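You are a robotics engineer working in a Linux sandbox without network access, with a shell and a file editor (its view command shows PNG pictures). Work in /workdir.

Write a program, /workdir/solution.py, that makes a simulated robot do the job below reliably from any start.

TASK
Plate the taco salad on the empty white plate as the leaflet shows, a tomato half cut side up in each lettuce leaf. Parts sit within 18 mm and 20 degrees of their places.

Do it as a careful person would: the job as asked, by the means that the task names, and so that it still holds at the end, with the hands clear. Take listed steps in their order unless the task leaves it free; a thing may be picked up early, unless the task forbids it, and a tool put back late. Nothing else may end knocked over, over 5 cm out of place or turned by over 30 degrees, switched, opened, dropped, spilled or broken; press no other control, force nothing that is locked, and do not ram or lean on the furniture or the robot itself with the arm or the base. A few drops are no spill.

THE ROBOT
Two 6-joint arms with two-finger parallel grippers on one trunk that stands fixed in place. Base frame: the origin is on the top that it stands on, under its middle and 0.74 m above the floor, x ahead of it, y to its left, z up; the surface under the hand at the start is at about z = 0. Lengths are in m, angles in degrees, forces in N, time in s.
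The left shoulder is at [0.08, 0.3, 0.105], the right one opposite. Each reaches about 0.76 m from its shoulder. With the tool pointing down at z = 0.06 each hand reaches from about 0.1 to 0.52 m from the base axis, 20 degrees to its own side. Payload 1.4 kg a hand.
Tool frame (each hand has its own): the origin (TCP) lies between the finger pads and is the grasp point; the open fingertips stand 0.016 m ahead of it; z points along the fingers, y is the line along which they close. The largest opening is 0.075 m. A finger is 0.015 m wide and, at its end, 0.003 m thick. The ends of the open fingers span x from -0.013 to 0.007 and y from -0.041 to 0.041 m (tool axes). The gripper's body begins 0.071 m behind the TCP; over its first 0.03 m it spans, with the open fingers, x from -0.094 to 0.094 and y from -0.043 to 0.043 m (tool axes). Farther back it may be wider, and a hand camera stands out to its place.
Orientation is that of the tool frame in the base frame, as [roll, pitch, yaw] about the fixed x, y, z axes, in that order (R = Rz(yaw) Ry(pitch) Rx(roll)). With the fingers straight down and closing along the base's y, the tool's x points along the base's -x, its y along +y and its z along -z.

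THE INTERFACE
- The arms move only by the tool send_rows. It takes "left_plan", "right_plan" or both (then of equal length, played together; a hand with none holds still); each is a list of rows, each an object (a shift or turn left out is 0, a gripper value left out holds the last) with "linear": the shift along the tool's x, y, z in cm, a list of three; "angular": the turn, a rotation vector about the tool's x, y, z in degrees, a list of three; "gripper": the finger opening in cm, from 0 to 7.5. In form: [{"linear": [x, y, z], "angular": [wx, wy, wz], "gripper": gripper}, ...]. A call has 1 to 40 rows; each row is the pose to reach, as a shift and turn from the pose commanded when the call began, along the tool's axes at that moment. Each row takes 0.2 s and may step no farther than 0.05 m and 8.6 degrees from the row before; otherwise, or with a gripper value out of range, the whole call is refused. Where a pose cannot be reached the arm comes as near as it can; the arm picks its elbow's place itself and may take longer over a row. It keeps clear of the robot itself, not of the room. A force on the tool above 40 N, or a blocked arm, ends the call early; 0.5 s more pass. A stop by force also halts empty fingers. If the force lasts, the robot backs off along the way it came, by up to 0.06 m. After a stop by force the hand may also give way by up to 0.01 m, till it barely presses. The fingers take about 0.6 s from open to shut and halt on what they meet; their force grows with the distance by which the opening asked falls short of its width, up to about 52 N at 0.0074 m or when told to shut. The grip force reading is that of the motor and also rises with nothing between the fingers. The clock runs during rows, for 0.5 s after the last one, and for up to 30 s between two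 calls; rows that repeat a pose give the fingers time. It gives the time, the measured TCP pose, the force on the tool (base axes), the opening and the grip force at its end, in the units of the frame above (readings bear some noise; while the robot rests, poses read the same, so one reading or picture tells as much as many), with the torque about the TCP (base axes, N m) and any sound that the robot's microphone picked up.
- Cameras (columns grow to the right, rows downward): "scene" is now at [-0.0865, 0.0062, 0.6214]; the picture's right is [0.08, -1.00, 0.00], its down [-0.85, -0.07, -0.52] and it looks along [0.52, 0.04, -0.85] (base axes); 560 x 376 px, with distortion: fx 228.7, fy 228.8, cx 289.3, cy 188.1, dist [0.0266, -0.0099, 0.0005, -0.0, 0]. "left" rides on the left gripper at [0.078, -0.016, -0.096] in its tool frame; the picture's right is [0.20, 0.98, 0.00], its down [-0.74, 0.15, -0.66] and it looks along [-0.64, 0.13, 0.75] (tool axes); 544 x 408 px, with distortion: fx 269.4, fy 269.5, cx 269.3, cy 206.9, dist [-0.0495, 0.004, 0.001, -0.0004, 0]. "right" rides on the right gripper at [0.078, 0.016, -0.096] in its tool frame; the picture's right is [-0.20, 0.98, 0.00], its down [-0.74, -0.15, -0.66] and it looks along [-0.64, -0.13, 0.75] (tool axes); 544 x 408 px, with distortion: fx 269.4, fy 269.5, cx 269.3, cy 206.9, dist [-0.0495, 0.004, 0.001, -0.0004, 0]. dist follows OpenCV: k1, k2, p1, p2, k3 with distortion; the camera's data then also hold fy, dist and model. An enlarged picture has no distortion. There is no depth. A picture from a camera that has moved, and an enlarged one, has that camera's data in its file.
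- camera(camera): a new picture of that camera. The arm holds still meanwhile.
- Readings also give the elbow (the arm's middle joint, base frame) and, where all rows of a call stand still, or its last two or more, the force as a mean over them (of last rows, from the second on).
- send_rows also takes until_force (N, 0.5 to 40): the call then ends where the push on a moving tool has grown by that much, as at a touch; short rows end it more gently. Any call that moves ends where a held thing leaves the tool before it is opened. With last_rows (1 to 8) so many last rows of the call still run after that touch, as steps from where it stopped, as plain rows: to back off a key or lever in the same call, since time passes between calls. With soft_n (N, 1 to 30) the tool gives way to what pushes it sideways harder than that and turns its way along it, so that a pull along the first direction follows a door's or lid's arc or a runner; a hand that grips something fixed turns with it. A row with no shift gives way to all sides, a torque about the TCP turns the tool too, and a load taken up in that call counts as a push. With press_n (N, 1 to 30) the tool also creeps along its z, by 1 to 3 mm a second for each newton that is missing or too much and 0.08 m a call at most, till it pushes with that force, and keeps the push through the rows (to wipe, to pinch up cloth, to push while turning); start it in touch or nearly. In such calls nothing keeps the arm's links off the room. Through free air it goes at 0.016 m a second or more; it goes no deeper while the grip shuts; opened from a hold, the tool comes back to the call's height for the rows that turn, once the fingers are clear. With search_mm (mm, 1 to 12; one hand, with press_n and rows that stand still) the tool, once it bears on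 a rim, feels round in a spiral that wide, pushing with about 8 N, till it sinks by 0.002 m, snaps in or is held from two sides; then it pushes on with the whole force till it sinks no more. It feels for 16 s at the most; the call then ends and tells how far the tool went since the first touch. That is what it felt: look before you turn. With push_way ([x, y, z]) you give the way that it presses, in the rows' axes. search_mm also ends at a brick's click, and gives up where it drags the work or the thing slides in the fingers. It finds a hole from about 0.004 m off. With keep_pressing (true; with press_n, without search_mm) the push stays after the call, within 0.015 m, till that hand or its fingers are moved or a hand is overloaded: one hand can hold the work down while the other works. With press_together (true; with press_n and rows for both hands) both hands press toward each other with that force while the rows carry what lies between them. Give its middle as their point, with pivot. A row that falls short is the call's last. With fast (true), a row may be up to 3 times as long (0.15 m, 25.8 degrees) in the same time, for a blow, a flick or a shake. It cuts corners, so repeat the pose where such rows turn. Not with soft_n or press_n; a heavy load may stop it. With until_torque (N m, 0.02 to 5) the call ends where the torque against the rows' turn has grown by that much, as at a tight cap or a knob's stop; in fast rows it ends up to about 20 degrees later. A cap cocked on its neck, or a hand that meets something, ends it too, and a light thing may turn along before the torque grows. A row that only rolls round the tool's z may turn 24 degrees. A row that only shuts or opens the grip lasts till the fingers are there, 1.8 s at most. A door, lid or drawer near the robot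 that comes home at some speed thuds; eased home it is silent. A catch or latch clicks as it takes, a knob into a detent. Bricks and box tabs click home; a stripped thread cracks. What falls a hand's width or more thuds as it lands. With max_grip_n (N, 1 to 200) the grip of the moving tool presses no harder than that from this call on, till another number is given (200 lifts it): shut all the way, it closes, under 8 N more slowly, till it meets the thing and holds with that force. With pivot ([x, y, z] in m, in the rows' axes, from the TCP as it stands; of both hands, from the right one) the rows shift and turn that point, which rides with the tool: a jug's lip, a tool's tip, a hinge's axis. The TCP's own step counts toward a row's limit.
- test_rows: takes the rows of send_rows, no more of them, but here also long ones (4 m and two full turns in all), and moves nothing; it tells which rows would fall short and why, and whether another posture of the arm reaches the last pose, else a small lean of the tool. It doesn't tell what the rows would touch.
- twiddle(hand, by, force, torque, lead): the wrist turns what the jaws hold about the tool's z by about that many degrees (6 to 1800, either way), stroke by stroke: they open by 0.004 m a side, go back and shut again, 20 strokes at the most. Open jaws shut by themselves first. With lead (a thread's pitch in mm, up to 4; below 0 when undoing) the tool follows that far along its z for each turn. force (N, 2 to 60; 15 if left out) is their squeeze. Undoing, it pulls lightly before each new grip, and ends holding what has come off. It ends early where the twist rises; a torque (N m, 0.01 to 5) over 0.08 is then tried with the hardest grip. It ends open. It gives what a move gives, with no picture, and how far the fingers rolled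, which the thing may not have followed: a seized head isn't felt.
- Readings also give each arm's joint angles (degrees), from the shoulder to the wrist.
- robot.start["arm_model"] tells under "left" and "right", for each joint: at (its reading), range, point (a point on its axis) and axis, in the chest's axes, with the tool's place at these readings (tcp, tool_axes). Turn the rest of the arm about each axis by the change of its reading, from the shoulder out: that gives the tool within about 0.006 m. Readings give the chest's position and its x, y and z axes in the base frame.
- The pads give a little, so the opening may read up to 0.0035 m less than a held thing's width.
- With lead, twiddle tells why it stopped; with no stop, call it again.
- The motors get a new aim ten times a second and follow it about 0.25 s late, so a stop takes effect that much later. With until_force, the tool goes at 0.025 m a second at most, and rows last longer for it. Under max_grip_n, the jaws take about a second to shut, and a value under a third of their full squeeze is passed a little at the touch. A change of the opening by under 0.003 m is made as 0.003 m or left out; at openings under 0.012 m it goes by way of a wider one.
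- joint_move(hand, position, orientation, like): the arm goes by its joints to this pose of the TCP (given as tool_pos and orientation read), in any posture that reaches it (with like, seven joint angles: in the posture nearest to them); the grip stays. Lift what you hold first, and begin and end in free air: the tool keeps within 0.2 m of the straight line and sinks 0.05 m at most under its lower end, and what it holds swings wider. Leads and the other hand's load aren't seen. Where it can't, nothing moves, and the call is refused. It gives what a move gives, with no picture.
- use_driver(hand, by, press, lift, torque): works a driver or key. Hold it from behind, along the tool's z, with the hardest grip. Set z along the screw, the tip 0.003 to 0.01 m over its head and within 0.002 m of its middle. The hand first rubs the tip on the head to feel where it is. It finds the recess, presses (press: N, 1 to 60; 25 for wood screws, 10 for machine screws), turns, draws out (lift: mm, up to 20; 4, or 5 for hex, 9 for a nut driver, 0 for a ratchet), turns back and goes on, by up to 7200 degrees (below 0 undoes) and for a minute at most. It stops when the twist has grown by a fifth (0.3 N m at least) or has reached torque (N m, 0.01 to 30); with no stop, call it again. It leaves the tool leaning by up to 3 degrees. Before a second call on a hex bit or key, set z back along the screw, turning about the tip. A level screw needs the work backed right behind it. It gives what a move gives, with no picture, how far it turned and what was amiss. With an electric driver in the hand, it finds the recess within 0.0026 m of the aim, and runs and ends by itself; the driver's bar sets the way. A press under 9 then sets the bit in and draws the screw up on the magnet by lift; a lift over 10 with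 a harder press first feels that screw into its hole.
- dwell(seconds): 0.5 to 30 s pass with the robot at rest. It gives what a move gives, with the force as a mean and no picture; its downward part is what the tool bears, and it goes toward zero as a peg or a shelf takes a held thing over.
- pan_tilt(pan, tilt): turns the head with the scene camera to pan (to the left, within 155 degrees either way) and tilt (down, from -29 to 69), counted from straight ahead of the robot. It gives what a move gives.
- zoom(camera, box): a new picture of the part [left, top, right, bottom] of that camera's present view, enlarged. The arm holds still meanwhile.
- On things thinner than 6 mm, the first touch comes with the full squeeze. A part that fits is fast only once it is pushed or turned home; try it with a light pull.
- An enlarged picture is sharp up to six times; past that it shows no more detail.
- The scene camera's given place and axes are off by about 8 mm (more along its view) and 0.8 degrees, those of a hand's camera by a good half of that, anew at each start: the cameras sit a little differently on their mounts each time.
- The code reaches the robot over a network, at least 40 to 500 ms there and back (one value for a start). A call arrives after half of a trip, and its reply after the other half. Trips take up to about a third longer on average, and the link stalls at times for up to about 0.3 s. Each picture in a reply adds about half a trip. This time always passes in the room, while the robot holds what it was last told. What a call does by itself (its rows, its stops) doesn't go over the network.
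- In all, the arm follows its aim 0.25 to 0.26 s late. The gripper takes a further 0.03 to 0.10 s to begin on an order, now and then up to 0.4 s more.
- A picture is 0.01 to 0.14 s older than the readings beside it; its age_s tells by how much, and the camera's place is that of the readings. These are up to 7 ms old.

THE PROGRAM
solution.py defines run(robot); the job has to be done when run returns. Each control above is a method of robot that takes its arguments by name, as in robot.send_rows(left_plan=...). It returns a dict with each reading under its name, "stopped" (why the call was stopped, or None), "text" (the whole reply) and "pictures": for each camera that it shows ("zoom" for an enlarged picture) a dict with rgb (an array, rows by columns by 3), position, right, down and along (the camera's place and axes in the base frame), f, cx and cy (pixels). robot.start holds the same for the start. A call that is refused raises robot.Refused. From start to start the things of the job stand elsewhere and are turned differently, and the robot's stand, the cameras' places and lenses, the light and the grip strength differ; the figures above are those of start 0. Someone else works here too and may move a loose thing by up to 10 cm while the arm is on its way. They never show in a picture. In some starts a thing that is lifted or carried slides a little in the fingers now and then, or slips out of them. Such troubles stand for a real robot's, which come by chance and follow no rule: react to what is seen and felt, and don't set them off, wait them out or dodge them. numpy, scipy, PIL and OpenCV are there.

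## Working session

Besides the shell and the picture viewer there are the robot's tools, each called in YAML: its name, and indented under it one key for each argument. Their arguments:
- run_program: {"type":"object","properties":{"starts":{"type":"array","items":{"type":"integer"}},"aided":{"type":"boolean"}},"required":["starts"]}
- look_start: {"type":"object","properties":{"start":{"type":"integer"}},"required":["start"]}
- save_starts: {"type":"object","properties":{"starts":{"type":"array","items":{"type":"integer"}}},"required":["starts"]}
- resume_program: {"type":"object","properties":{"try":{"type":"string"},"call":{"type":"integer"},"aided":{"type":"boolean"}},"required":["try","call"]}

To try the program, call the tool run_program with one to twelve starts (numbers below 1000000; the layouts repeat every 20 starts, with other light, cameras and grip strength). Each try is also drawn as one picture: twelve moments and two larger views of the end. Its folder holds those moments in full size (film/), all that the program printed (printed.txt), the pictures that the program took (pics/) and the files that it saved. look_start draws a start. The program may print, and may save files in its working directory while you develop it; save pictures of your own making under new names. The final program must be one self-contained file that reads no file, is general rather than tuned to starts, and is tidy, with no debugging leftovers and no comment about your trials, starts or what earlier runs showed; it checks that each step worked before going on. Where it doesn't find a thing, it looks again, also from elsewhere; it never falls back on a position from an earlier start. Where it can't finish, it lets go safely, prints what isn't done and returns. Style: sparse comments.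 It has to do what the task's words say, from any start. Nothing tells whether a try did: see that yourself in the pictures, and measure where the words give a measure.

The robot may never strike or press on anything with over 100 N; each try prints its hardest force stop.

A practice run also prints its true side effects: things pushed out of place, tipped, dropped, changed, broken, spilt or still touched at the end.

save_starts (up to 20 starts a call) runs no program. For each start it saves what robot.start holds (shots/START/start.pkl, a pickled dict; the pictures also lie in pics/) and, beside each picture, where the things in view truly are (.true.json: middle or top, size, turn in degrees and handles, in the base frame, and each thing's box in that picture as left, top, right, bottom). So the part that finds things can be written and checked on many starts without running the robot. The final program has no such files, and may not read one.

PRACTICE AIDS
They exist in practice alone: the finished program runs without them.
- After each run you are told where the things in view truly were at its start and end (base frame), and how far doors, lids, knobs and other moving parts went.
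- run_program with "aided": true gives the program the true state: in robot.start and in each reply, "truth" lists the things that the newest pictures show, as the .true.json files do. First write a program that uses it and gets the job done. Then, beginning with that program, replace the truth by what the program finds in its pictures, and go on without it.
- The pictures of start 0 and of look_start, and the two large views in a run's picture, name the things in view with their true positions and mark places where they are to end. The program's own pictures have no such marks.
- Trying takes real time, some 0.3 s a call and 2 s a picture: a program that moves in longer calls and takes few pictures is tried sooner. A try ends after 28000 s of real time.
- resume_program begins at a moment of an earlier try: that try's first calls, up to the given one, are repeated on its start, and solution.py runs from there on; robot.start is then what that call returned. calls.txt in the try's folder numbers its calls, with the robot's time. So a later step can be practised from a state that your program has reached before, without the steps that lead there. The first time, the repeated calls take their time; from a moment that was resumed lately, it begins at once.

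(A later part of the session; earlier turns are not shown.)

```bash
cd /workdir && cat src/f_plan.py
```

```text
# ---------------------------------------------------------------- planning

# The leaflet's steps: each part with its bearing from the plate's middle, counted from the far side.
STEPS = [[('bowl', None)],
         [('leaf', 0), ('leaf', 68), ('leaf', -68)],
         [('tomato', 0), ('tomato', 68), ('tomato', -68)],
         [('sour cream', -156), ('salsa', 156)],
         [('lime', 115), ('lime', -115)]]
CIRCLE = 0.091
FACING = {'bowl': -90 * DEG, 'leaf': 90 * DEG, 'lime': -90 * DEG}
PERIOD = {'bowl': 45 * DEG, 'leaf': 180 * DEG, 'lime': 360 * DEG}
FOOTPRINT = {'bowl': (0.059, 0.059), 'leaf': (0.0425, 0.023), 'lime': (0.023, 0.014), 'tomato': (0.0155, 0.0155),
             'salsa': (0.0225, 0.0225), 'sour cream': (0.0225, 0.0225)}
# Width between the fingers, squeeze, and how far the part may lean when it is set down.
HOLDS = {'bowl': (0.005, 12, 0), 'leaf': (0.046, 4, 12), 'lime': (0.042, 4, 8), 'tomato': (0.031, 4, 28),
         'salsa': (0.045, 8, 3), 'sour cream': (0.045, 8, 3)}
NEVER = 1e3


def grasps(kind):
    """Tool poses in the part's frame, by style and spin; those of one style differ by the part's symmetry."""
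    def grasp(spin, roll, pitch, point, depth):
        R = rot_z(spin * DEG) @ rot([roll * DEG, 0, 0]) @ rot([0, pitch * DEG, 0]) @ DOWN
        return pose(R, point + R @ [0.002, 0, depth - 0.016])

    pitches = (-30, -20, -10, 0, 10, 20, 30)
    if kind == 'bowl':
        return np.array([[grasp(valley + side * 90, side * roll, pitch, heading(valley * DEG) * 0.0485 + 0.019 * UP, 0.008)]
                         for valley in np.arange(22.5, 360, 45) for side in (-1, 1)
                         for roll in (10, 20, 28) for pitch in pitches])
    if kind == 'lime':
        return np.array([[grasp(spin, roll, pitch, np.array([0, -0.0045, -0.004]), 0.004)]
                         for spin in (-90, 90) for roll in (-5, 0, 5) for pitch in (-55, -45, *pitches, 45, 55)])
    if kind == 'leaf':
        return np.array([[grasp(spin, roll, pitch, 0.01 * UP, 0.013) for spin in (0, 180)]
                         for roll in (-8, 0, 8) for pitch in pitches])
    if kind == 'tomato':
        return np.array([[grasp(spin, roll, pitch, 0.007 * UP, 0.0095) for spin in range(0, 360, 15)]
                         for roll in (-10, 0, 10) for pitch in (-50, -40, *pitches, 40, 50)])
    return np.array([[grasp(spin, roll, pitch, 0.005 * UP, 0.011) for spin in range(0, 360, 15)]
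                     for roll in (-4, 0, 4) for pitch in pitches])


GRASPS = {kind: grasps(kind) for kind in STOCK}


class Planner:
    """Chooses grasps and set-down poses that the arms reach with room to spare."""

    def __init__(self, table, arms):
        self.table, self.arms, self.failed = table, arms, []
        self.feet = [arm.chain.base for arm in arms]

    def clearance(self, points, part, around, shift=0.0):
        """How far these sets of points stay from all but this part; around is the pose that it has or gets."""
        table = self.table
        points = points - shift
        x, y, z = np.moveaxis(apply(inv(table.leaflet), points), -1, 0)
        least = np.maximum(0.48 * z - 0.88 * x - 0.012, np.abs(y) - 0.22)
        least = np.minimum(least, 2 * (np.hypot(points[..., 0], points[..., 1]) - 0.05))
        for foot in self.feet:
            aside = np.linalg.norm(points[..., :2] - foot[:2], axis=-1) - 0.068
            least = np.minimum(least, 2 * np.maximum(aside, z - 0.17))
        out = np.linalg.norm(points[..., :2] - table.plate[:2], axis=-1)
        least = np.minimum(least, np.maximum(np.abs(out - 0.142) - 0.004, z - 0.022))
        for other in table.parts:
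            if other is not part and gap(other.T, around) < 0.26:
                a, b = FOOTPRINT[other.kind]
                x, y, _ = np.moveaxis((points - other.T[:3, 3]) @ rot_z(yaw_of(other.T)), -1, 0)
                size = np.hypot(x / a, y / b) + 1e-6
                aside = (size - 1) * size / (np.hypot(x / a ** 2, y / b ** 2) + 1e-6)
                if part and part.kind == 'tomato' and holds(other, around):
                    aside = np.abs(aside) - 0.002
                least = np.minimum(least, np.maximum(aside, z - other.points[:, 2].max()))
        return least.min(-1)

    def hand_room(self, tools, opening, part, around, shift=0.0):
        points = np.vstack([finger_points(opening, -1), finger_points(opening, 1), BODY])
        points = apply(tools, np.vstack([points, points[:80:2] - 0.025 * UP]))
        return np.minimum(self.clearance(points, part, around, shift), points[:, 80:80 + len(BODY), 2].min(1) - 0.015)

    def costs(self, arm, tools, extra, opening, part, around, level, wanted, shift=0.0):
        """The cost of each tool pose, from its reach, its tilt and the room round the hand."""
        slack = arm.slack(tools)[1]
        tips = apply(tools, np.array([[x, side * opening / 2, 0.016] for x in (-0.006, 0.005) for side in (-1, 1)]))
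        cost = (extra + (np.arccos(-tools[:, 2, 2].clip(-1, 1)) / (22 * DEG)) ** 2 + NEVER * (slack < 0)
                + np.maximum(0, 1 - slack / (6 * DEG)) ** 2
                + (np.maximum(0, level + 0.003 - tips[..., 2].min(1)) / 0.002) ** 2)
        order = np.argsort(cost)
        cost[order[600:]] += NEVER
        order = order[cost[order] < NEVER]
        if len(order):
            room = self.hand_room(tools[order], opening, part, around, shift)
            cost[order] += (np.maximum(0, wanted - room) / 0.0025) ** 2
        return cost

    def set_down(self, arm, part, grasp, target, free, keep=None):
        """The cheapest way to stand the part on the target with this grasp: its cost and the tool's pose."""
        kind, (width, _, lean) = part.kind, HOLDS[part.kind]
        period = 15 * DEG if free or kind not in PERIOD else PERIOD[kind]
        spins = wrap(np.arange(round(2 * np.pi / period)) * period)
        leans = np.vstack([[0, 0, 0], *(ring(lean * DEG * share, 0, count=8) for share in (0.5, 1) if lean)])
        nudges = np.zeros((1, 3))
        if kind in ('leaf', 'lime') and not free:
            nudges = np.vstack([nudges, ring(0.0035, 0, count=8)]) @ target[:3, :3].T
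        level = apply(target, SHAPES[kind])[:, 2].min()
        poses = resting(kind, pose(rot(leans) @ (target[:3, :3] @ rot_z(spins))[:, None], target[:3, 3]), level)
        poses = shifted(poses[:, :, None], nudges)
        extra = ({'bowl': 1.5, 'lime': 1.0}.get(kind, 0) * np.sqrt(np.abs(spins))[:, None, None] * (2 if kind == 'bowl' else 1)
                 + 1.5 * (np.linalg.norm(leans, axis=1)[:, None] / (max(lean, 1) * DEG)) ** 2
                 + 0.7 * nudges.any(1)).ravel()
        tools = poses.reshape(-1, 4, 4) @ grasp
        cost = self.costs(arm, tools, extra + turn_from(keep, tools), width + 0.007, part, target, level, 0.005)
        return cost.min(), tools[cost.argmin()]

    def transfer(self, arm, part, target, free=False, shift=0.0, keep=None):
        """The cheapest way for this arm to bring the part to the target: its cost and the tool's pose at the pick."""
        styles = GRASPS[part.kind]
        tools = (part.T @ styles).reshape(-1, 4, 4)
        extra = turn_from(keep, tools) + sum(3 * np.exp(-(turn_from(T, tools) / 0.4) ** 2)
                                             for T in self.failed if gap(T, part.T) < 0.07)
        if part.kind == 'bowl':
            lean = np.abs((styles[:, 0, :3, 1] @ UP)) / DEG
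            extra = extra + 1.0 * (styles[:, 0, 0, 3] > 0) + ((lean - 10) / 10) ** 2
        picks = self.costs(arm, tools, extra, HOLDS[part.kind][0] + 0.011, part, part.T,
                           part.points[:, 2].min(), 0.006, shift).reshape(styles.shape[:2])
        best = (NEVER, None)
        for style in np.argsort(picks.min(1)):
            if picks[style].min() < best[0]:
                grasp = styles[style, picks[style].argmin()]
                cost = picks[style].min() + self.set_down(arm, part, grasp, target, free)[0]
                if cost < best[0]:
                    best = (cost, part.T @ grasp)
        return best

    def halfway(self, part, target):
        """A free spot that both arms reach, before the plate or on it."""
        table = self.table
        grid = np.array([[x, y, 0.0] for x in np.arange(-0.3, 0.11, 0.015) for y in np.arange(-0.15, 0.151, 0.015)])
        size, out = max(FOOTPRINT[part.kind]), np.linalg.norm(grid, axis=1)
        keep = (out < 0.125 - min(FOOTPRINT[part.kind]) - 0.005) | (out > 0.15 + size) & (grid[:, 0] < 0)
        spots, on_plate = apply(table.layout, grid[keep]), out[keep] < 0.13
        room = np.array([min([gap(other.T, pose(p=spot)) - max(FOOTPRINT[other.kind]) for other in table.parts
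                              if other is not part] + [np.linalg.norm(spot) - 0.08]) for spot in spots])
        far = np.max([np.abs(np.linalg.norm(spots - arm.chain.base, axis=1) - 0.32) for arm in self.arms], 0)
        cost = (far / 0.08) ** 2 + (np.maximum(0, size + 0.03 - room) / 0.015) ** 2 + 1.0 * on_plate
        best = cost.argmin()
        return resting(part.kind, pose(target[:3, :3], spots[best]), FLOOR * on_plate[best])

    def route(self, arm, part, start, end):
        """Poses that carry the part low, and round the bowl, from above one tool pose to above another."""
        grasp = inv(part.T) @ start
        stops = [start, end]
        for bowl in (other for other in self.table.parts if other.kind == 'bowl' and other is not part):
            direct = arm.between(start, end)
            if np.linalg.norm(direct[:, :2, 3] - bowl.T[:2, 3], axis=1).min() < 0.08:
                ways = np.array([start[:2, 3], end[:2, 3], arm.chain.base[:2]]) - bowl.T[:2, 3]
                way = [1, 1, 0.2] @ (ways / np.linalg.norm(ways, axis=1, keepdims=True))
                stops.insert(1, pose(direct[40, :3, :3], bowl.T[:3, 3] + 0.13 * np.r_[way / np.linalg.norm(way), 0]))
        shape = apply(inv(grasp), SHAPES[part.kind][::4])
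        for height in (0.04, 0.052, 0.075):
            raised = [shifted(T, UP * (height - apply(T, shape)[:, 2].min())) for T in stops]
            path = arm.leaned(np.concatenate([arm.between(A, B)[2::3] for A, B in zip(raised, raised[1:])]))
            if all(min(self.clearance(apply(T, shape), part, T), self.hand_room(T[None], arm.width, part, T)[0]) > 0.007
                   for T in path):
                break
        return raised
```

```bash
cd /workdir && cat src/g_main.py
```

```text
# ----------------------------------------------------------------- the job

MOST_TRIES = 5


def name_of(place):
    kind, bearing = place
    return kind if bearing is None else f'{kind} at {bearing} degrees'


class Cook:
    def __init__(self, robot):
        self.robot = robot
        self.head = Head(robot)
        self.arms = [Arm(robot, side) for side in ('left', 'right')]
        self.table = Table(self.head)
        self.planner = Planner(self.table, self.arms)
        self.tries = {place: 0 for step in STEPS for place in step}
        self.passed = set()

    def park(self):
        for arm in self.arms:
            arm.park()

    def find_setting(self):
        """Finds the plate and the leaflet."""
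        table = self.table
        for pan, tilt in ((8, 54), (-20, 50), (35, 50), (8, 40)):
            self.robot.pan_tilt(pan=pan, tilt=tilt)
            view = self.head.look()
            table.plate = find_plate(view)
            table.leaflet = None if table.plate is None else find_leaflet(view, table.plate)
            if table.leaflet is not None:
                self.head.white = plate_colour(view, table.plate)
                return
        raise Trouble('the plate or the leaflet was not found')

    def view_plate(self, arm):
        """Views of the plate from the hand and from the head, taken while the plate stood still."""
        table = self.table
        for _ in range(4):
            x, y, _ = table.plate - arm.chain.base
            shots = []
            for roll, back, height in ((-1.2, 0.07, 0.1), (0.0, 0.08, 0.11), (1.2, 0.07, 0.1), (0.3, 0.075, 0.075)):
                yaw = np.arctan2(y, x) + roll * np.sign(arm.chain.base[1])
                arm.move(pose(rot_z(yaw) @ DOWN, table.plate - back * heading(yaw) + height * UP), grip=0.075)
                shots.append((arm.look(), arm.read))
            arm.park()
            moved = table.follow_plate(self.head.look())
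            overview = self.head.zoom(ring(0.17, 0.02) + table.plate)
            if max(moved, table.follow_plate(overview)) < 0.008:
                arm.white = np.mean([plate_colour(view, table.plate) for view, _ in shots], 0)
                return arm, shots, overview
        raise Trouble('the plate does not stand still')

    def prepare(self):
        table = self.table
        self.park()
        self.find_setting()
        calibrate(self.head, [self.view_plate(arm) for arm in self.arms])
        table.follow_plate(self.head.look())
        found = find_leaflet(self.head.view, table.plate)
        table.leaflet = table.leaflet if found is None else found
        table.facing = table_direction(self.head.view, yaw_of(table.leaflet))
        log('facing', table.facing / DEG, round(yaw_of(table.leaflet) / DEG, 1), 'plate', table.plate * 1e3)  #D

    def search_by_hand(self, kind):
        """Looks over the table from the hands, for a part that the head doesn't see."""
        table = self.table
        for arm in self.arms:
            side = np.sign(arm.chain.base[1])
            to_plate = arm.chain.azimuth(pose(DOWN, table.plate))
            for azimuth, out in ((to_plate, 0.42), (to_plate, 0.2), (-1.2 * side, 0.2), (-0.3 * side, 0.25),
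                                 (-0.2 * side, 0.42), (0.3 * side, 0.4), (0.4 * side, 0.2), (1.1 * side, 0.2)):
                tool = arm.leaned(pose(rot_z(azimuth) @ DOWN, arm.chain.base + out * heading(azimuth) + 0.13 * UP))
                if kind in table.missing() and self.planner.hand_room(tool[None], 0.075, None, tool)[0] > 0.02:
                    arm.move(tool, grip=0.075)
                    table.detect([Matcher(arm.look(), tool[:3, 3] * [1, 1, 0])])
            arm.park()

    def target(self, place):
        """The pose that the leaflet shows for this place; a tomato's is the middle of the leaf that lies there."""
        kind, bearing = place
        angle = (bearing or 0) * DEG
        out = 0 if bearing is None else CIRCLE
        T = self.table.layout @ pose(rot_z(angle + FACING.get(kind, 0)), out * heading(angle))
        leaf = self.occupant(('leaf', bearing), 1.5) if kind == 'tomato' else None
        if leaf:
            return resting(kind, pose(T[:3, :3], leaf.T[:3, 3]), FLOOR + LEAF_FLOOR)
        return resting(kind, T, FLOOR)

    def fault(self, part, place):
        """How far the part is from this place, as a share of what is allowed."""
        target = self.target(place)
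        turn = wrap(yaw_of(part.T) - yaw_of(target), PERIOD[part.kind]) if part.kind in ('leaf', 'lime') else 0.0
        return max(gap(part.T, target) / 0.018, abs(turn) / (20 * DEG), tilt_of(part.T) / (32 * DEG))

    def occupant(self, place, leeway=None):
        leeway = leeway or (0.82 if place in self.passed or self.tries[place] > 1.9 else 0.62)
        return next((part for part in self.table.parts
                     if part.kind == place[0] and self.fault(part, place) < leeway), None)

    def open_places(self):
        """The places still to be filled in the first step that has any."""
        self.passed |= {place for place in self.tries if self.occupant(place)}
        for step in STEPS:
            places = [place for place in step if not self.occupant(place) and self.tries[place] < MOST_TRIES]
            if places:
                return places
        return []

    def choose(self, places):
        """The next move: the place, the part, the arm, and the spot to stop at if it can't go straight there."""
        table, transfer = self.table, self.planner.transfer
        settled = [self.occupant(place, None if tries < MOST_TRIES else 2) for place, tries in self.tries.items()]
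        pairs = [(place, part, self.target(place)) for place in places for part in table.parts
                 if part.kind == place[0] and part not in settled]
        pairs = ([pair for pair in pairs if gap(pair[1].T, pair[2]) < 0.04]
                 or [pair for pair in pairs if table.on_plate(pair[1].T)] or pairs)
        options = [(transfer(arm, part, target)[0] + 8 * gap(part.T, target), place, part, arm, None)
                   for place, part, target in pairs for arm in self.arms]
        direct = min((option[0] for option in options), default=0)
        for part, (place, _, target) in {pair[1]: pair for pair in pairs}.items():
            if direct > (NEVER if part.stops else 7) and part.stops < 4:
                spot = self.planner.halfway(part, target)
                options += [(transfer(arm, part, spot, True)[0] + 6 + 8 * gap(part.T, target), place, part, arm, spot)
                            for arm in self.arms]
        log('options', [(round(o[0], 1), o[1][1], o[3].side[0], o[4] is not None) for o in sorted(options, key=lambda o: o[0])[:2]])  #D
        return min(options, key=lambda option: option[0])[1:] if options else None

    def hover(self, arm, part, tool):
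        """Looks at the part from above this tool pose. Gives how far it is from where it was reckoned."""
        above = shifted(tool, 0.06 * UP)
        if arm.parked:
            arm.move(shifted(above, UP * max(0, 0.125 - above[2, 3])), above, grip=0.075)
        else:
            arm.move(shifted(arm.tool, 0.02 * UP), shifted(above, 0.02 * UP), above)
        before = part.T
        matcher = Matcher(arm.look(part.surroundings(0.035)), part.T[:3, 3])
        seen = self.table.track(matcher, part, 0.01, close=True)
        log('  hover', part.kind, seen, part.verdict, 'shift', (part.T - before)[:3, 3] * 1e3, 'z', round(part.points[:, 2].min() * 1e3, 1), 'tilt', round(tilt_of(part.T) / DEG), truth_of(part))  #D
        keep_view('hover', matcher.view, part, before, arm)  #D
        if seen is False or seen is None and not self.table.on_plate(part.T):
            self.planner.failed.append(tool)
            raise Trouble(f'the {part.kind} is not where it was')
        return (part.T - before)[:3, 3] * [1, 1, 0]

    def plan_pick(self, arm, part, target, free):
        """The tool's pose and opening for the grasp, checked by the hand's camera."""
        shift, tool = np.zeros(3), self.planner.transfer(arm, part, target, free)[1]
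        for _ in range(3):
            if tool is None:
                break
            shift += self.hover(arm, part, tool)
            planned, tool = tool, self.planner.transfer(arm, part, target, free, shift, tool)[1]
            if tool is not None and gap(tool, planned) < 0.025 and turn_from(planned, tool) < 25 * DEG:
                width = HOLDS[part.kind][0]
                room = self.planner.hand_room(tool[None], width + 0.011, part, part.T, shift)[0]
                return tool, width + 2 * np.clip(room + 0.002, 0.004, 0.011)
        raise Trouble(f'no grasp on the {part.kind} is in reach')

    def pick(self, arm, part, tool, opening):
        width, squeeze, _ = HOLDS[part.kind]
        self.planner.failed.append(tool)
        arm.move(shifted(tool, -0.04 * tool[:3, 2]), grip=opening, speed=0.1)
        if not arm.approach(tool, -0.02 * tool[:3, 2]):
            raise Trouble(f'the hand did not get to the {part.kind}')
        arm.grip(0.0, squeeze)
        log('  shut', arm.width, arm.reply[arm.side + '_grasp_force'], 'tilt', round(np.degrees(np.arccos(-tool[2, 2]))), 'opening', round(opening * 1e3))  #D
        if not gripping(arm, part):
            raise Trouble(f'the fingers missed the {part.kind}')
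        self.planner.failed.pop()

    def in_hand(self, arm, part, grasp, view):
        """The grasp as the hand's camera shows it. Its distance from the camera is taken as known."""
        expected = arm.tool @ inv(grasp)
        matcher = Matcher(view, expected[:3, 3])
        sight = (expected - view.T)[:3, 3] / np.linalg.norm((expected - view.T)[:3, 3])
        loose = 0.12 if part.kind in PERIOD else 0.03

        def cost(poses):
            slid = (poses - expected)[:, :3, 3]
            return (matcher.misfit(part.kind, poses) + (slid @ sight / 0.006) ** 2
                    + 0.02 * np.log1p((slid ** 2).sum(1) / 0.003 ** 2) + 0.03 * (turn_from(expected, poses) / loose) ** 2)

        T = search(cost, expected, np.repeat([0.004, loose], 3))
        verdict = matcher.verdict(part.kind, T)
        log('  in hand', round(verdict, 2), arm.tool[:3, :3].T @ (T - expected)[:3, 3] * 1e3, np.degrees(arm.tool[:3, :3].T @ rotvec(T[:3, :3] @ expected[:3, :3].T)), arm.width, truth_of(Part(part.kind, T)))  #D
        keep_view('hand', view, Part(part.kind, T), expected, arm)  #D
        return inv(T) @ arm.tool if verdict < 1.1 else grasp

    def carry(self, arm, part, end):
        """Brings the part to above this tool pose."""
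        grasp = inv(part.T) @ arm.tool
        arrived = arm.move(*self.planner.route(arm, part, arm.tool, end), speed=0.15)
        part.T = arm.tool @ inv(grasp)
        if not gripping(arm, part):
            raise Trouble(f'the {part.kind} slipped')
        if not arrived:
            raise Trouble(f'the arm was stopped with the {part.kind}')

    def hand_error(self, arm, view):
        """How far the hand truly is from where it is reckoned, by the plate's rim; None if the rim isn't there."""
        plate = self.table.plate
        edges, x = match_rim(view, plate, arm.tool[:3, 3], (0.004, 0.012), (14, 7, 3))
        ahead = (PLATE_RIM + plate)[(PLATE_RIM + plate - view.T[:3, 3]) @ view.T[:3, 2] > 0.04]
        due = np.isfinite(sample(woodiness(view), view.project(ahead))).sum() if len(ahead) else 0
        log('  rim', len(edges[0]), due, x[:3] * 1e3)  #D
        if due > 30 and len(edges[0]) < 0.25 * due:
            return None
        return x[:3] * (len(edges[0]) > 15)

    def put(self, arm, part, target, free):
        grasp, tool, error = inv(part.T) @ arm.tool, None, None
        for _ in range(4):
            planned, (cost, tool) = tool, self.planner.set_down(arm, part, grasp, target, free, tool)
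            log('  set down', round(cost, 1), 'tilt', round(np.degrees(np.arccos(-tool[2, 2]))), 'lean', round(tilt_of(tool @ inv(grasp)) / DEG), 'off', ((tool @ inv(grasp)) - target)[:3, 3] * 1e3, level=1 if planned is not None else 2)  #D
            if cost > 80:
                raise Trouble(f'there is no way to set the {part.kind} down')
            if planned is not None and gap(tool, planned) < 0.02 and turn_from(planned, tool) < 20 * DEG:
                break
            self.carry(arm, part, tool)
            view = arm.look()
            grasp = self.in_hand(arm, part, grasp, view)
            part.T = arm.tool @ inv(grasp)
            error = self.hand_error(arm, view)
            if error is None and not free:
                raise Trouble('the plate is not where it was')
        error = np.zeros(3) if error is None else error
        self.lower(arm, part, shifted(tool, 0.001 * UP - error))
        part.T = resting(part.kind, levelled(shifted(part.T, error)), apply(target, SHAPES[part.kind])[:, 2].min())
        self.let_go(arm)
        arm.move(shifted(arm.tool, 0.025 * UP), grip=0.075)
        view = arm.look()
        error = self.hand_error(arm, view)
        if error is not None:
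            view.T = shifted(view.T, error)
            self.table.track(Matcher(view, part.T[:3, 3]), part, 0.005, close=True)
        log('  put', part.verdict, (part.T - target)[:3, 3] * 1e3, 'yaw', round(wrap(yaw_of(part.T) - yaw_of(target), np.pi) / DEG), 'tilt', round(tilt_of(part.T) / DEG), truth_of(part))  #D
        keep_view('put', view, part, target, arm)  #D

    def lower(self, arm, part, tool):
        """Comes down with the part onto this tool pose."""
        grasp = inv(part.T) @ arm.tool
        arm.move(shifted(tool, UP * (arm.tool[2, 3] - tool[2, 3])), speed=0.1)
        arm.approach(tool, 0.014 * UP)
        part.T = arm.tool @ inv(grasp)
        if gripping(arm, part) and arm.tool[2, 3] > tool[2, 3] + 0.012:
            raise Trouble(f'the {part.kind} did not come down')

    def let_go(self, arm):
        arm.grip(min(max(arm.width + 0.009, 0.016), 0.075))
        back = shifted(arm.tool, -0.025 * arm.tool[:3, 2])
        arm.move(back, shifted(back, 0.025 * UP), speed=0.08)

    def put_back(self, arm, part, start):
        """Returns a part that is still held to where it was taken from."""
        try:
            if gripping(arm, part):
                self.carry(arm, part, start)
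                self.lower(arm, part, shifted(start, 0.001 * UP))
        except Trouble as trouble:
            print(trouble)

    def bring(self, place, part, arm, spot):
        """Moves the part to its place, or to this spot on the way."""
        table, free = self.table, spot is not None
        target = spot if free else self.target(place)
        tool, opening = self.plan_pick(arm, part, target, free)
        if self.occupant(place) is part:
            return
        self.tries[place] += 0 if free else 0.6
        riders = [(other, inv(part.T) @ other.T) for other in table.parts
                  if other.kind == 'tomato' and holds(part, other.T)]
        start = None
        try:
            self.pick(arm, part, tool, opening)
            start = arm.tool
            for rider, _ in riders:
                table.parts.remove(rider)
            self.put(arm, part, target, free)
        except (Trouble, self.robot.Refused):
            if start is not None:
                self.put_back(arm, part, start)
            self.let_go(arm)
            raise
        finally:
            for rider, seat in riders * (start is not None):
                rider.T = part.T @ seat
                table.parts.append(rider)

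    def work(self):
        self.prepare()
        for _ in range(50):
            self.park()
            self.table.survey()
            report(self)  #D
            places = self.open_places()
            if not places:
                return
            choice = self.choose(places)
            if choice is None:
                self.tries[places[0]] += 2
                self.search_by_hand(places[0][0])
                continue
            place, part, _, spot = choice
            self.tries[place] += 0.4 if spot is None else 0.2
            part.stops += spot is not None
            try:
                self.bring(*choice)
            except (Trouble, self.robot.Refused) as trouble:
                print(f'{trouble}; looking again')


def gripping(arm, part):
    """Whether the opening is that of this part between the fingers."""
    width = HOLDS[part.kind][0]
    return max(width - 0.011, 0.0015) < arm.width < width + 0.004


def run(robot):
    robot = Spy(robot)  #D
    cook = Cook(robot)
    atexit.register(final, cook)  #D
    try:
        cook.work()
        undone = [name_of(place) for place in cook.tries if not cook.occupant(place, 1)]
        print('Not done: ' + ', '.join(undone) if undone else 'The taco salad is plated.')
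    except (Trouble, robot.Refused) as trouble:
        print(f'The salad is not plated: {trouble}')
    cook.park()
    final(cook)  #D
```

```bash
cd /workdir && cat src/c_vision.py src/d_calib.py
```

```text
# ------------------------------------------------------------------ shapes

def lime_skin(along, arc):
    x, turn = (v.ravel() for v in np.meshgrid(along, arc))
    radius = 0.0245 * np.sqrt(1 - (x / 0.029) ** 2)
    normals = np.stack([x * 0.64, radius * np.cos(turn), radius * np.sin(turn)], 1)
    return np.stack([x, normals[:, 1] - 0.012, normals[:, 2] - 0.012], 1), normals / 0.024


def lime_flesh():
    side = np.array([[x, -0.012, z] for x in np.linspace(-0.016, 0.016, 5) for z in (-0.009, -0.002, 0.004)])
    ends = np.array([[x, y, z] for x in (-0.021, 0.021) for y, z in ((-0.009, -0.009), (-0.009, 0), (0, -0.009))])
    normals = [[0, -1, 0]] * len(side) + [[0, 0, -1]] * len(side) + (np.sign(ends) * [1, 0, 0]).tolist()
    return np.vstack([side, side[:, [0, 2, 1]], ends]), np.array(normals)


def patch(z, *radii):
    points = np.vstack([ring(radius, z, count=12) for radius in radii])
    return points, np.tile(UP, (len(points), 1))


def tomato_red():
    face, up = patch(0.008, 0.0135)
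    skin = np.vstack([ring(np.cos(t), -np.sin(t), count=8) for t in (0.3, 0.7, 1.1)])
    return np.vstack([face, 0.008 * UP + 0.0135 * skin]), np.vstack([up, skin])


RIM = ring(0.0548 + 0.0042 * np.cos(np.arange(80) * np.pi / 5), 0.0265, count=80)
POT = np.vstack([ring(0.0225, 0.015, count=24), ring(0.0215, -0.015, count=24)])
POT_LIPS = ring(0.0221, 0.015, count=32), ring(0.0194, 0.0148, count=32)
SHAPES = {
    'bowl': np.vstack([RIM, ring(0.047, 0.0), ring(0.032, -0.027)]),
    'leaf': np.vstack([ring(0.0424, 0.0103, 0.0231, 40), ring(0.037, -0.002, 0.0205, 24), ring(0.022, -0.0105, 0.012, 12)]),
    'tomato': np.vstack([ring(0.0153, 0.008, count=32)] + [ring(0.0146 * np.cos(t), 0.008 - 0.0164 * np.sin(t), count=20)
                                                            for t in (0.3, 0.6, 0.9, 1.2, 1.5)]),
    'sour cream': POT,
    'salsa': POT,
    'lime': np.vstack([lime_skin(np.linspace(-0.021, 0.021, 11), np.linspace(0, np.pi / 2, 8))[0],
                       [[-0.021, -0.012, -0.012], [0.021, -0.012, -0.012]]]),
}
OUTLINES = {'leaf': 'leafy', 'lime': 'leafy', 'tomato': 'ripe'}
LIPS = {'salsa': ('dark', 'ripe'), 'sour cream': ('blue', 'blue')}
MARKS = {
    'leaf': [('leafy', patch(0.002, 0.006, 0.015))],
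    'lime': [('skin', lime_skin(np.linspace(-0.017, 0.017, 5), np.linspace(0.2, 1.37, 5))), ('flesh', lime_flesh())],
    'tomato': [('core', patch(0.008, 0.0015)), ('red', tomato_red())],
    'salsa': [('black', patch(0.015, 0.0212)), ('ripe', patch(0.012, 0.006, 0.014))],
    'sour cream': [('blue', patch(0.015, 0.0212)), ('white', patch(0.012, 0.006, 0.014))],
}
LIMITS = {'bowl': 0.48, 'leaf': 0.28, 'lime': 0.2, 'tomato': 0.4, 'salsa': 0.36, 'sour cream': 0.28}


# ------------------------------------------------------------------ vision

WAYS = ring(1, 0, count=28)[:, :2].astype(np.float32)
RANDOM = np.random.default_rng(0)


def grown(mask, by):
    size = 2 * max(int(round(by)), 0) + 1
    return cv2.dilate(mask.astype(np.uint8), cv2.getStructuringElement(cv2.MORPH_ELLIPSE, (size, size))) > 0


def shrunk(mask, by):
    return ~grown(~mask, by)


def filled(mask):
    mask = mask.astype(np.uint8)
    contours = cv2.findContours(mask, cv2.RETR_EXTERNAL, cv2.CHAIN_APPROX_SIMPLE)[0]
    return cv2.drawContours(mask, contours, -1, 1, -1) > 0


def blobs(mask, least=1):
    count, labels, stats, _ = cv2.connectedComponentsWithStats(mask.astype(np.uint8))
    return [labels == i for i in range(1, count) if stats[i, cv2.CC_STAT_AREA] >= least]


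def touching(mask, seeds):
    labels = cv2.connectedComponents(mask.astype(np.uint8))[1]
    return np.isin(labels, labels[seeds & mask])


def depth_inside(mask):
    return cv2.distanceTransform(mask.astype(np.uint8), cv2.DIST_L2, cv2.DIST_MASK_PRECISE)


def blurred(field, sigma):
    return cv2.GaussianBlur(field.astype(np.float32), (0, 0), max(sigma, 0.5))


def sample(field, pixels):
    flat = pixels.reshape(-1, pixels.shape[-2], 2).astype(np.float32)
    return cv2.remap(field, flat, None, cv2.INTER_LINEAR, borderValue=np.nan).reshape(pixels.shape[:-1])


def colours(view, scale):
    """Masks of the colours that tell the things apart; scale is in pixels a metre."""
    balanced = blurred(view.rgb, 0.0003 * scale) / view.white.astype(np.float32)
    hue, sat, value = cv2.split(cv2.cvtColor(balanced, cv2.COLOR_RGB2HSV))
    hue = np.where(hue > 320, hue - 360, hue)
    green = (hue > np.where(sat > 0.55, 47, 57)) & (hue < 150) & (value > 0.1) & ~view.blocked
    green &= sat > np.interp(value, (0.3, 0.6), (0.38, 0.17))
    red = (hue < 24) & (sat > 0.55) & (value > 0.2) & ~view.blocked
    ripe = filled(touching(red | (hue < 19) & (sat > 0.24) & (value > 0.2) & ~view.blocked, red))
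    pale = blurred(balanced[..., 2] / (balanced[..., 0] + 0.01), 0.0007 * scale)
    skin = green & (sat > 0.7) & (hue > 72)
    return {
        'green': green,
        'leafy': filled(green | grown(touching(ripe, grown(green, 0.003 * scale)), 0.0015 * scale)),
        'skin': skin,
        'flesh': green & ~skin,
        'red': red,
        'ripe': ripe,
        'scarlet': red & (hue > 10.5) & (sat > 0.7),
        'core': shrunk(ripe, 0.001 * scale) & (pale > np.median(pale[red] if red.any() else 1) + 0.1),
        'blue': (hue > 190) & (hue < 250) & (sat > 0.25) & (value > 0.08),
        'dark': (balanced[..., 1] < 0.18) | ripe,
        'black': ~red & (value < 0.3),
        'meat': blurred(balanced[..., 1], 0.001 * scale) < 0.25,
        'white': (sat < 0.24) & (value > 0.3),
        'wood': (hue > 26) & (hue < 50) & (sat > 0.4),
    }


def search(cost, T, spread, rounds=18, count=160):
    """The cheapest pose near T, by drawing poses ever closer round the best ones."""
    mean, cover, spread = np.zeros(6), np.eye(6), np.array(spread)
    for _ in range(rounds):
        drawn = RANDOM.multivariate_normal(mean, cover, count, method='cholesky')
        best = drawn[np.argsort(cost(nudged(T, drawn * spread)))[:count // 8]]
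        cover = 0.35 * cover + 0.65 * (best - mean).T @ (best - mean) / len(best) + 1e-8 * np.eye(6)
        mean = best.mean(0)
    return nudged(T, mean * spread)


class Matcher:
    """Tells how badly poses of a part fit a view: 0 is a perfect fit, 1 is none."""

    def __init__(self, view, near):
        self.view, self.lenient, self.tried = view, False, set()
        self.scale = view.focal[0] / max((near - view.T[:3, 3]) @ view.T[:3, 2], 0.05)
        self.masks = colours(view, self.scale)
        red, green, blue = cv2.split(np.log(blurred(view.rgb, 0.0004 * self.scale) + 4))
        self.whole = {'tan': red - blue, 'light': red + green}
        self.hide([])

    def hide(self, parts):
        """Leaves out what these parts cover."""
        self.hidden, self.fields = self.view.blocked.copy(), {}
        for part in parts:
            self.hidden |= grown(self.view.cover(part.points), 0.001 * self.scale)

    def field(self, name):
        """The distance into a mask in metres; not a number where the view is blocked."""
        if name not in self.whole:
            mask = self.masks[name]
            signed = np.where(mask, depth_inside(mask) - 0.5, 0.5 - depth_inside(~mask)) / self.scale
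            self.whole[name] = np.clip(signed, -1, 1)
        if name not in self.fields:
            self.fields[name] = np.where(self.hidden, np.nan, self.whole[name]).astype(np.float32)
        return self.fields[name]

    def at(self, name, T, points):
        return sample(self.field(name), self.view.project(apply(T, points)))

    def eye(self, T):
        return (inv(T) @ self.view.T[:, 3])[:, :3]

    def mean(self, costs, weights=1.0):
        seen = np.isfinite(costs) * weights
        unseen = 0.3 + (0 if self.lenient else (weights - seen).sum(1))
        return ((np.nan_to_num(costs) * seen).sum(1) + 0.25 * unseen) / (seen.sum(1) + unseen)

    def in_sight(self, kind, T):
        """The share of the part that this view would show."""
        return np.isfinite(self.at('light', T, SHAPES[kind])).mean()

    def verdict(self, kind, T):
        """The misfit of what can be seen, in units of the most that a true match has."""
        self.lenient = True
        misfit = self.misfit(kind, T[None])[0]
        self.lenient = False
        return misfit / LIMITS[kind]

    def misfit(self, kind, T):
        if kind == 'bowl':
            return self.bowl_misfit(T)
        off, weights = self.lip_offsets(kind, T) if kind in LIPS else self.outline_offsets(kind, T)
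        total = self.mean(np.tanh(np.hypot(off, 0.0003) / 0.003) - 0.1, weights)
        for name, (points, normals) in MARKS[kind]:
            rays = self.eye(T)[:, None] - points
            facing = np.clip(3 * (rays * normals).sum(2) / np.linalg.norm(rays, axis=2) - 0.3, 0, 1)
            total += 0.25 * self.mean(0.5 - 0.5 * np.tanh(self.at(name, T, points) / 0.0007 + 0.5), facing)
        return total

    def outline_offsets(self, kind, T):
        pixels = self.view.project(apply(T, SHAPES[kind])).astype(np.float32)
        corners = np.take_along_axis(pixels, (pixels @ WAYS.T).argmax(1)[..., None], 1)
        sides = np.roll(corners, 1, 1) - corners
        lengths = np.tile(np.linalg.norm(sides, axis=2), 3) + 1e-6
        outline = np.hstack([corners + share * sides for share in (0.1, 0.5, 0.9)])
        return sample(self.field(OUTLINES[kind]), outline), lengths / lengths.mean(1, keepdims=True)

    def lip_offsets(self, kind, T):
        """A pot's lip shows its outer edge on the far side and its inner edge on the near side."""
        outer, inner = (self.at(name, T, points) for name, points in zip(LIPS[kind], POT_LIPS))
        towards = self.eye(T)[:, :2] / np.linalg.norm(self.eye(T)[:, :2], axis=1, keepdims=True)
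        return np.where(towards @ POT_LIPS[0][:, :2].T > 0.007, inner, outer), 1.0

    def bowl_misfit(self, T):
        eye = self.eye(T)[:, None]

        def open_to_view(points):
            crossing = points + (eye - points) * (0.0265 - points[:, 2:]) / (eye[..., 2:] - points[:, 2:])
            return np.clip((0.052 - np.linalg.norm(crossing[..., :2], axis=2)) / 0.004, 0, 1)

        filling = np.vstack([ring(radius, 0.003, count=24) for radius in (0.024, 0.034, 0.041)])
        lettuce = filling[:48][filling[:48, 0] > 0.004] + 0.009 * UP
        meat = filling[filling[:, 0] < -0.008] + 0.002 * UP
        inside = lambda name, points: 0.5 + 0.5 * np.tanh(self.at(name, T, points) / 0.002)
        total = 0.3 * self.mean(np.abs(open_to_view(lettuce) - inside('green', lettuce)))
        total += 0.3 * self.mean(np.abs(open_to_view(meat) - inside('meat', meat)))
        total += 0.3 * self.mean(np.maximum(inside('meat', RIM), inside('green', RIM)))
        if self.lenient:
            total += 0.4 * np.maximum(self.mean(1 - inside('meat', meat), open_to_view(meat)) - 0.4, 0)
        pixels = self.view.project(apply(T, RIM))
        along = np.roll(pixels, -1, 1) - np.roll(pixels, 1, 1)
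        across = along[..., ::-1] * [-1, 1] * self.scale / (np.linalg.norm(along, axis=2, keepdims=True) + 1e-9)
        beside = lambda name, by: sample(self.field(name), pixels + across * by)
        step = sum(beside('tan', -by) - beside('tan', by) for by in (0.0015, 0.004))
        ridge = 2 * beside('light', 0) - beside('light', 0.0025) - beside('light', -0.0025)
        rays = eye - RIM
        skyline = np.clip(2.5 - (rays[..., :2] * RIM[:, :2]).sum(2) / (0.011 * rays[..., 2]), 0, 1)
        total += 0.3 * self.mean(0.5 - 0.5 * np.tanh(step / 0.6), skyline)
        return total + 0.3 * self.mean(0.5 - 0.5 * np.tanh(ridge / 0.6))


# ------------------------------------------------ plate, leaflet, calibration

FLOOR, BOARD = 0.006, 0.007
PLATE_RIM = ring(0.146, 0.0225, count=144)
SHEET = np.array([[0.0, 0.21, 0.003], [0.0, -0.21, 0.003], [0.146, -0.21, 0.266], [0.146, 0.21, 0.266]])
FINGERTIPS = np.array([[0.004, -0.0397, 0.016], [0.004, 0.0397, 0.016]])


def best_on_grid(score, centre, steps, counts):
    axes = [c + s * np.arange(-n, n + 1) for c, s, n in zip(centre, steps, counts)]
    grid = np.stack(np.meshgrid(*axes), -1).reshape(-1, len(axes))
    scores = np.concatenate([score(part) for part in np.array_split(grid, len(grid) // 4000 + 1)])
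    return grid[scores.argmax()], scores.max()


def woodiness(view):
    """High on wood, low on china; not a number on food and on the robot's dark parts."""
    red, green, blue = cv2.split(cv2.GaussianBlur(view.rgb.astype(np.float32), (0, 0), 0.8))
    other = (np.maximum(red, blue) < 45) | (green > 1.1 * red) | (red > 2.2 * green)
    return np.where(grown(other, 2) | view.blocked, np.nan, (red - blue) / (red + blue + 10))


def rim_edges(view, T, plate, reach):
    """Points of the plate's rim, with where they show in the picture and the edge's normal there."""
    points = (PLATE_RIM + plate)[(PLATE_RIM + plate - T[:3, 3]) @ T[:3, 2] > 0.04]
    pixels = view.project(points, T)
    along = view.project(points + np.cross(UP, points - plate) * 0.01, T) - pixels
    normals = along[:, ::-1] * [-1, 1] / (np.linalg.norm(along, axis=1, keepdims=True) + 1e-9)
    steps = np.arange(-reach - 1.25, reach + 1.3, 0.25)
    profile = sample(woodiness(view), pixels[:, None] + steps[:, None] * normals[:, None])
    rise = np.nan_to_num(profile[:, 10:] - profile[:, :-10])
    found = rise.max(1) > 0.12
    return points[found] - plate, (pixels + steps[rise.argmax(1) + 5, None] * normals)[found], normals[found]


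def rim_misfit(view, T, plate, edges):
    points, pixels, normals = edges
    return ((view.project(points + plate, T) - pixels) * normals).sum(1)


def find_plate(view):
    """The plate's middle on the table, or None."""
    field = woodiness(view)

    def score(spots):
        inner, outer = (sample(field, view.project(np.c_[spots, np.zeros(len(spots))][:, None]
                                                   + ring(r, 0.0225, count=36))) for r in (0.138, 0.154))
        return np.nan_to_num(np.clip(outer - inner, -0.2, 0.2)).mean(1)

    xy, strength = best_on_grid(score, (0.36, 0.0), (0.006, 0.006), (48, 64))
    if strength < 0.08:
        return None
    scale = view.focal[0] / np.linalg.norm(view.T[:3, 3] - [*xy, 0])
    for reach in (0.012 * scale, 0.005 * scale):
        edges = rim_edges(view, view.T, np.r_[xy, 0], reach)
        xy = least_squares(lambda p: rim_misfit(view, view.T, np.r_[p, 0], edges), xy, loss='soft_l1').x
    return np.r_[xy, 0] if len(edges[0]) > 50 else None


def find_leaflet(view, plate):
    """The pose of the middle of the leaflet's foot, with x away from the reader, or None."""
    blue = np.log(cv2.GaussianBlur(view.rgb[..., 2].astype(np.float32), (0, 0), 0.8) + 5)
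    sides = np.roll(SHEET, -1, 0) - SHEET
    outline = (SHEET + np.linspace(0.05, 0.95, 12)[:, None, None] * sides).reshape(-1, 3)
    inward = np.tile(np.roll(sides / np.linalg.norm(sides, axis=1, keepdims=True), -1, 0), (12, 1))

    def contrast(rows, band):
        turn = rot_z(rows[:, 2])
        T = pose(turn, plate) @ pose(rot(np.outer(rows[:, 3], [0, 1, 0])), rows[:, :3] * [1, 1, 0])
        inner, outer = (sample(blue, view.project(apply(T, outline + side * band * inward))) for side in (1, -1))
        return np.nan_to_num(np.tanh((inner - outer) / 0.35)).mean(1)

    best, _ = best_on_grid(lambda rows: contrast(rows, 0.01),
                           (0.2, 0, 0, 0), (0.012, 0.015, 4 * DEG, 0), (11, 11, 18, 0))
    for step in (0.004, 0.002, 0.001):
        best, strength = best_on_grid(lambda rows: contrast(rows, 0.003 + step), best,
                                      step * np.array([1, 1, 4, 5]), (5, 4, 4, 3))
    return pose(rot_z(best[2]), plate) @ pose(p=best[:3] * [1, 1, 0]) if strength > 0.45 else None


def table_direction(view, near):
    """The direction square to the table's long edges, close to this one."""
    wood = colours(view, 300)['wood']
    edge = view.on_level(np.argwhere(wood & ~shrunk(wood, 1))[:, ::-1], 0)
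    angles = near + np.arange(-7, 7.1, 0.25) * DEG
    counts = np.array([[np.histogram(edge @ way, np.arange(-1 + phase, 1 + phase - 0.003, 0.006))[0]
                        for phase in (0, 0.002, 0.004)] for way in heading(angles)])
    return angles[(counts ** 3).sum((1, 2)).argmax()]


def fingertips(view, T):
    """Where the tips of the open fingers show against the plate, given the camera's pose in the tool frame."""
    grey = cv2.GaussianBlur(view.rgb.max(2).astype(np.float32), (0, 0), 0.7)
    tips = np.full((2, 2), np.nan)
    for tip, (u, v) in zip(tips, view.project(FINGERTIPS, T).astype(int)):
        window = grey[v - 35:v + 50, u - 35:u + 35]
        dark = window < (np.percentile(window, 3) + np.median(window)) / 2 - 0.1 * np.median(window)
        fingers = [blob for blob in blobs(dark, 60) if blob[-1].any() and not blob[0].any()]
        if fingers:
            rows, columns = np.nonzero(max(fingers, key=np.sum))
            tip[:] = columns[rows <= rows.min() + 2].mean() + u - 35, rows.min() - 0.5 + v - 35
    return tips


def match_rim(view, plate, tcp, spread, reaches):
    """The plate's rim in a hand's picture, and the shift and turn of the hand that explain it."""
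    def moved(x):
        return nudged(pose(p=tcp), x) @ pose(p=-tcp) @ view.T

    x, spread = np.zeros(6), np.repeat(spread, 3)
    for reach in reaches:
        edges = rim_edges(view, moved(x), plate, reach)
        x = least_squares(lambda x: np.r_[rim_misfit(view, moved(x), plate, edges) / 3, x / spread / 3], x,
                          loss='cauchy', f_scale=max(reach / 15, 0.25), x_scale=spread, ftol=1e-3).x
    return edges, x


def plate_colour(view, plate):
    inside = view.cover(ring(0.1, FLOOR) + plate)
    bright = view.rgb.max(2) > 0.7 * np.percentile(view.rgb.max(2)[inside], 80)
    return np.median(view.rgb[inside & bright], 0)


def calibrate(head, rounds):
    """Fits the joints' offsets and the cameras' seats to the plate's rim and the fingertips.

    A round is an arm, its views of the plate with the poses read, and a view from the head."""
    data = []
    for arm, shots, overview in rounds:
        plate = find_plate(overview)
        tips = np.nanmedian([fingertips(view, inv(read) @ view.given) for view, read in shots], 0)
        data.append((plate, tips, rim_edges(overview, overview.T, plate, 0.005 * overview.focal[0] / 0.7),
                     [match_rim(view, plate, read[:3, 3], (0.02, 0.15), (45, 30, 20, 10, 5, 3))[0]
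                      for view, read in shots]))
    spread = np.r_[[0.006] * 3, [0.01] * 3, np.tile(np.r_[[0.1] * 2, [0.035] * 6, [0.004] * 3, [0.007] * 3], len(rounds))]

    def misfit(x):
        result = [x / spread]
        for (arm, shots, overview), (plate, tips, rim, edges), y in zip(rounds, data, x[6:].reshape(-1, 14)):
            plate, seat = plate + [y[0], y[1], 0], nudged(arm.mount, y[8:]) @ inv(arm.mount)
            T = nudged(head.view.given, x[:6]) @ inv(head.view.given) @ overview.given
            result.append(rim_misfit(overview, T, plate, rim) * 60 / overview.focal[0])
            for (view, read), seen in zip(shots, edges):
                T = arm.true_pose(read, y[2:8]) @ seat @ inv(read) @ view.given
                result.append(rim_misfit(view, T, plate, seen) * 0.1)
            result.append(np.nan_to_num(view.project(FINGERTIPS, seat @ inv(read) @ view.given) - tips).ravel())
        return np.concatenate(result)

    fit = least_squares(misfit, np.zeros(len(spread)), x_scale=spread, loss='soft_l1', ftol=1e-4)
    head.seat = inv(head.view.given) @ nudged(head.view.given, fit.x[:6])
    for (arm, _, _), y in zip(rounds, fit.x[6:].reshape(-1, 14)):
        arm.offsets, arm.seat = y[2:8], nudged(arm.mount, y[8:]) @ inv(arm.mount)
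    log('calibration', [(np.degrees(y[2:8]), y[8:11] * 1e3) for y in fit.x[6:].reshape(-1, 14)], fit.cost)  #D
```

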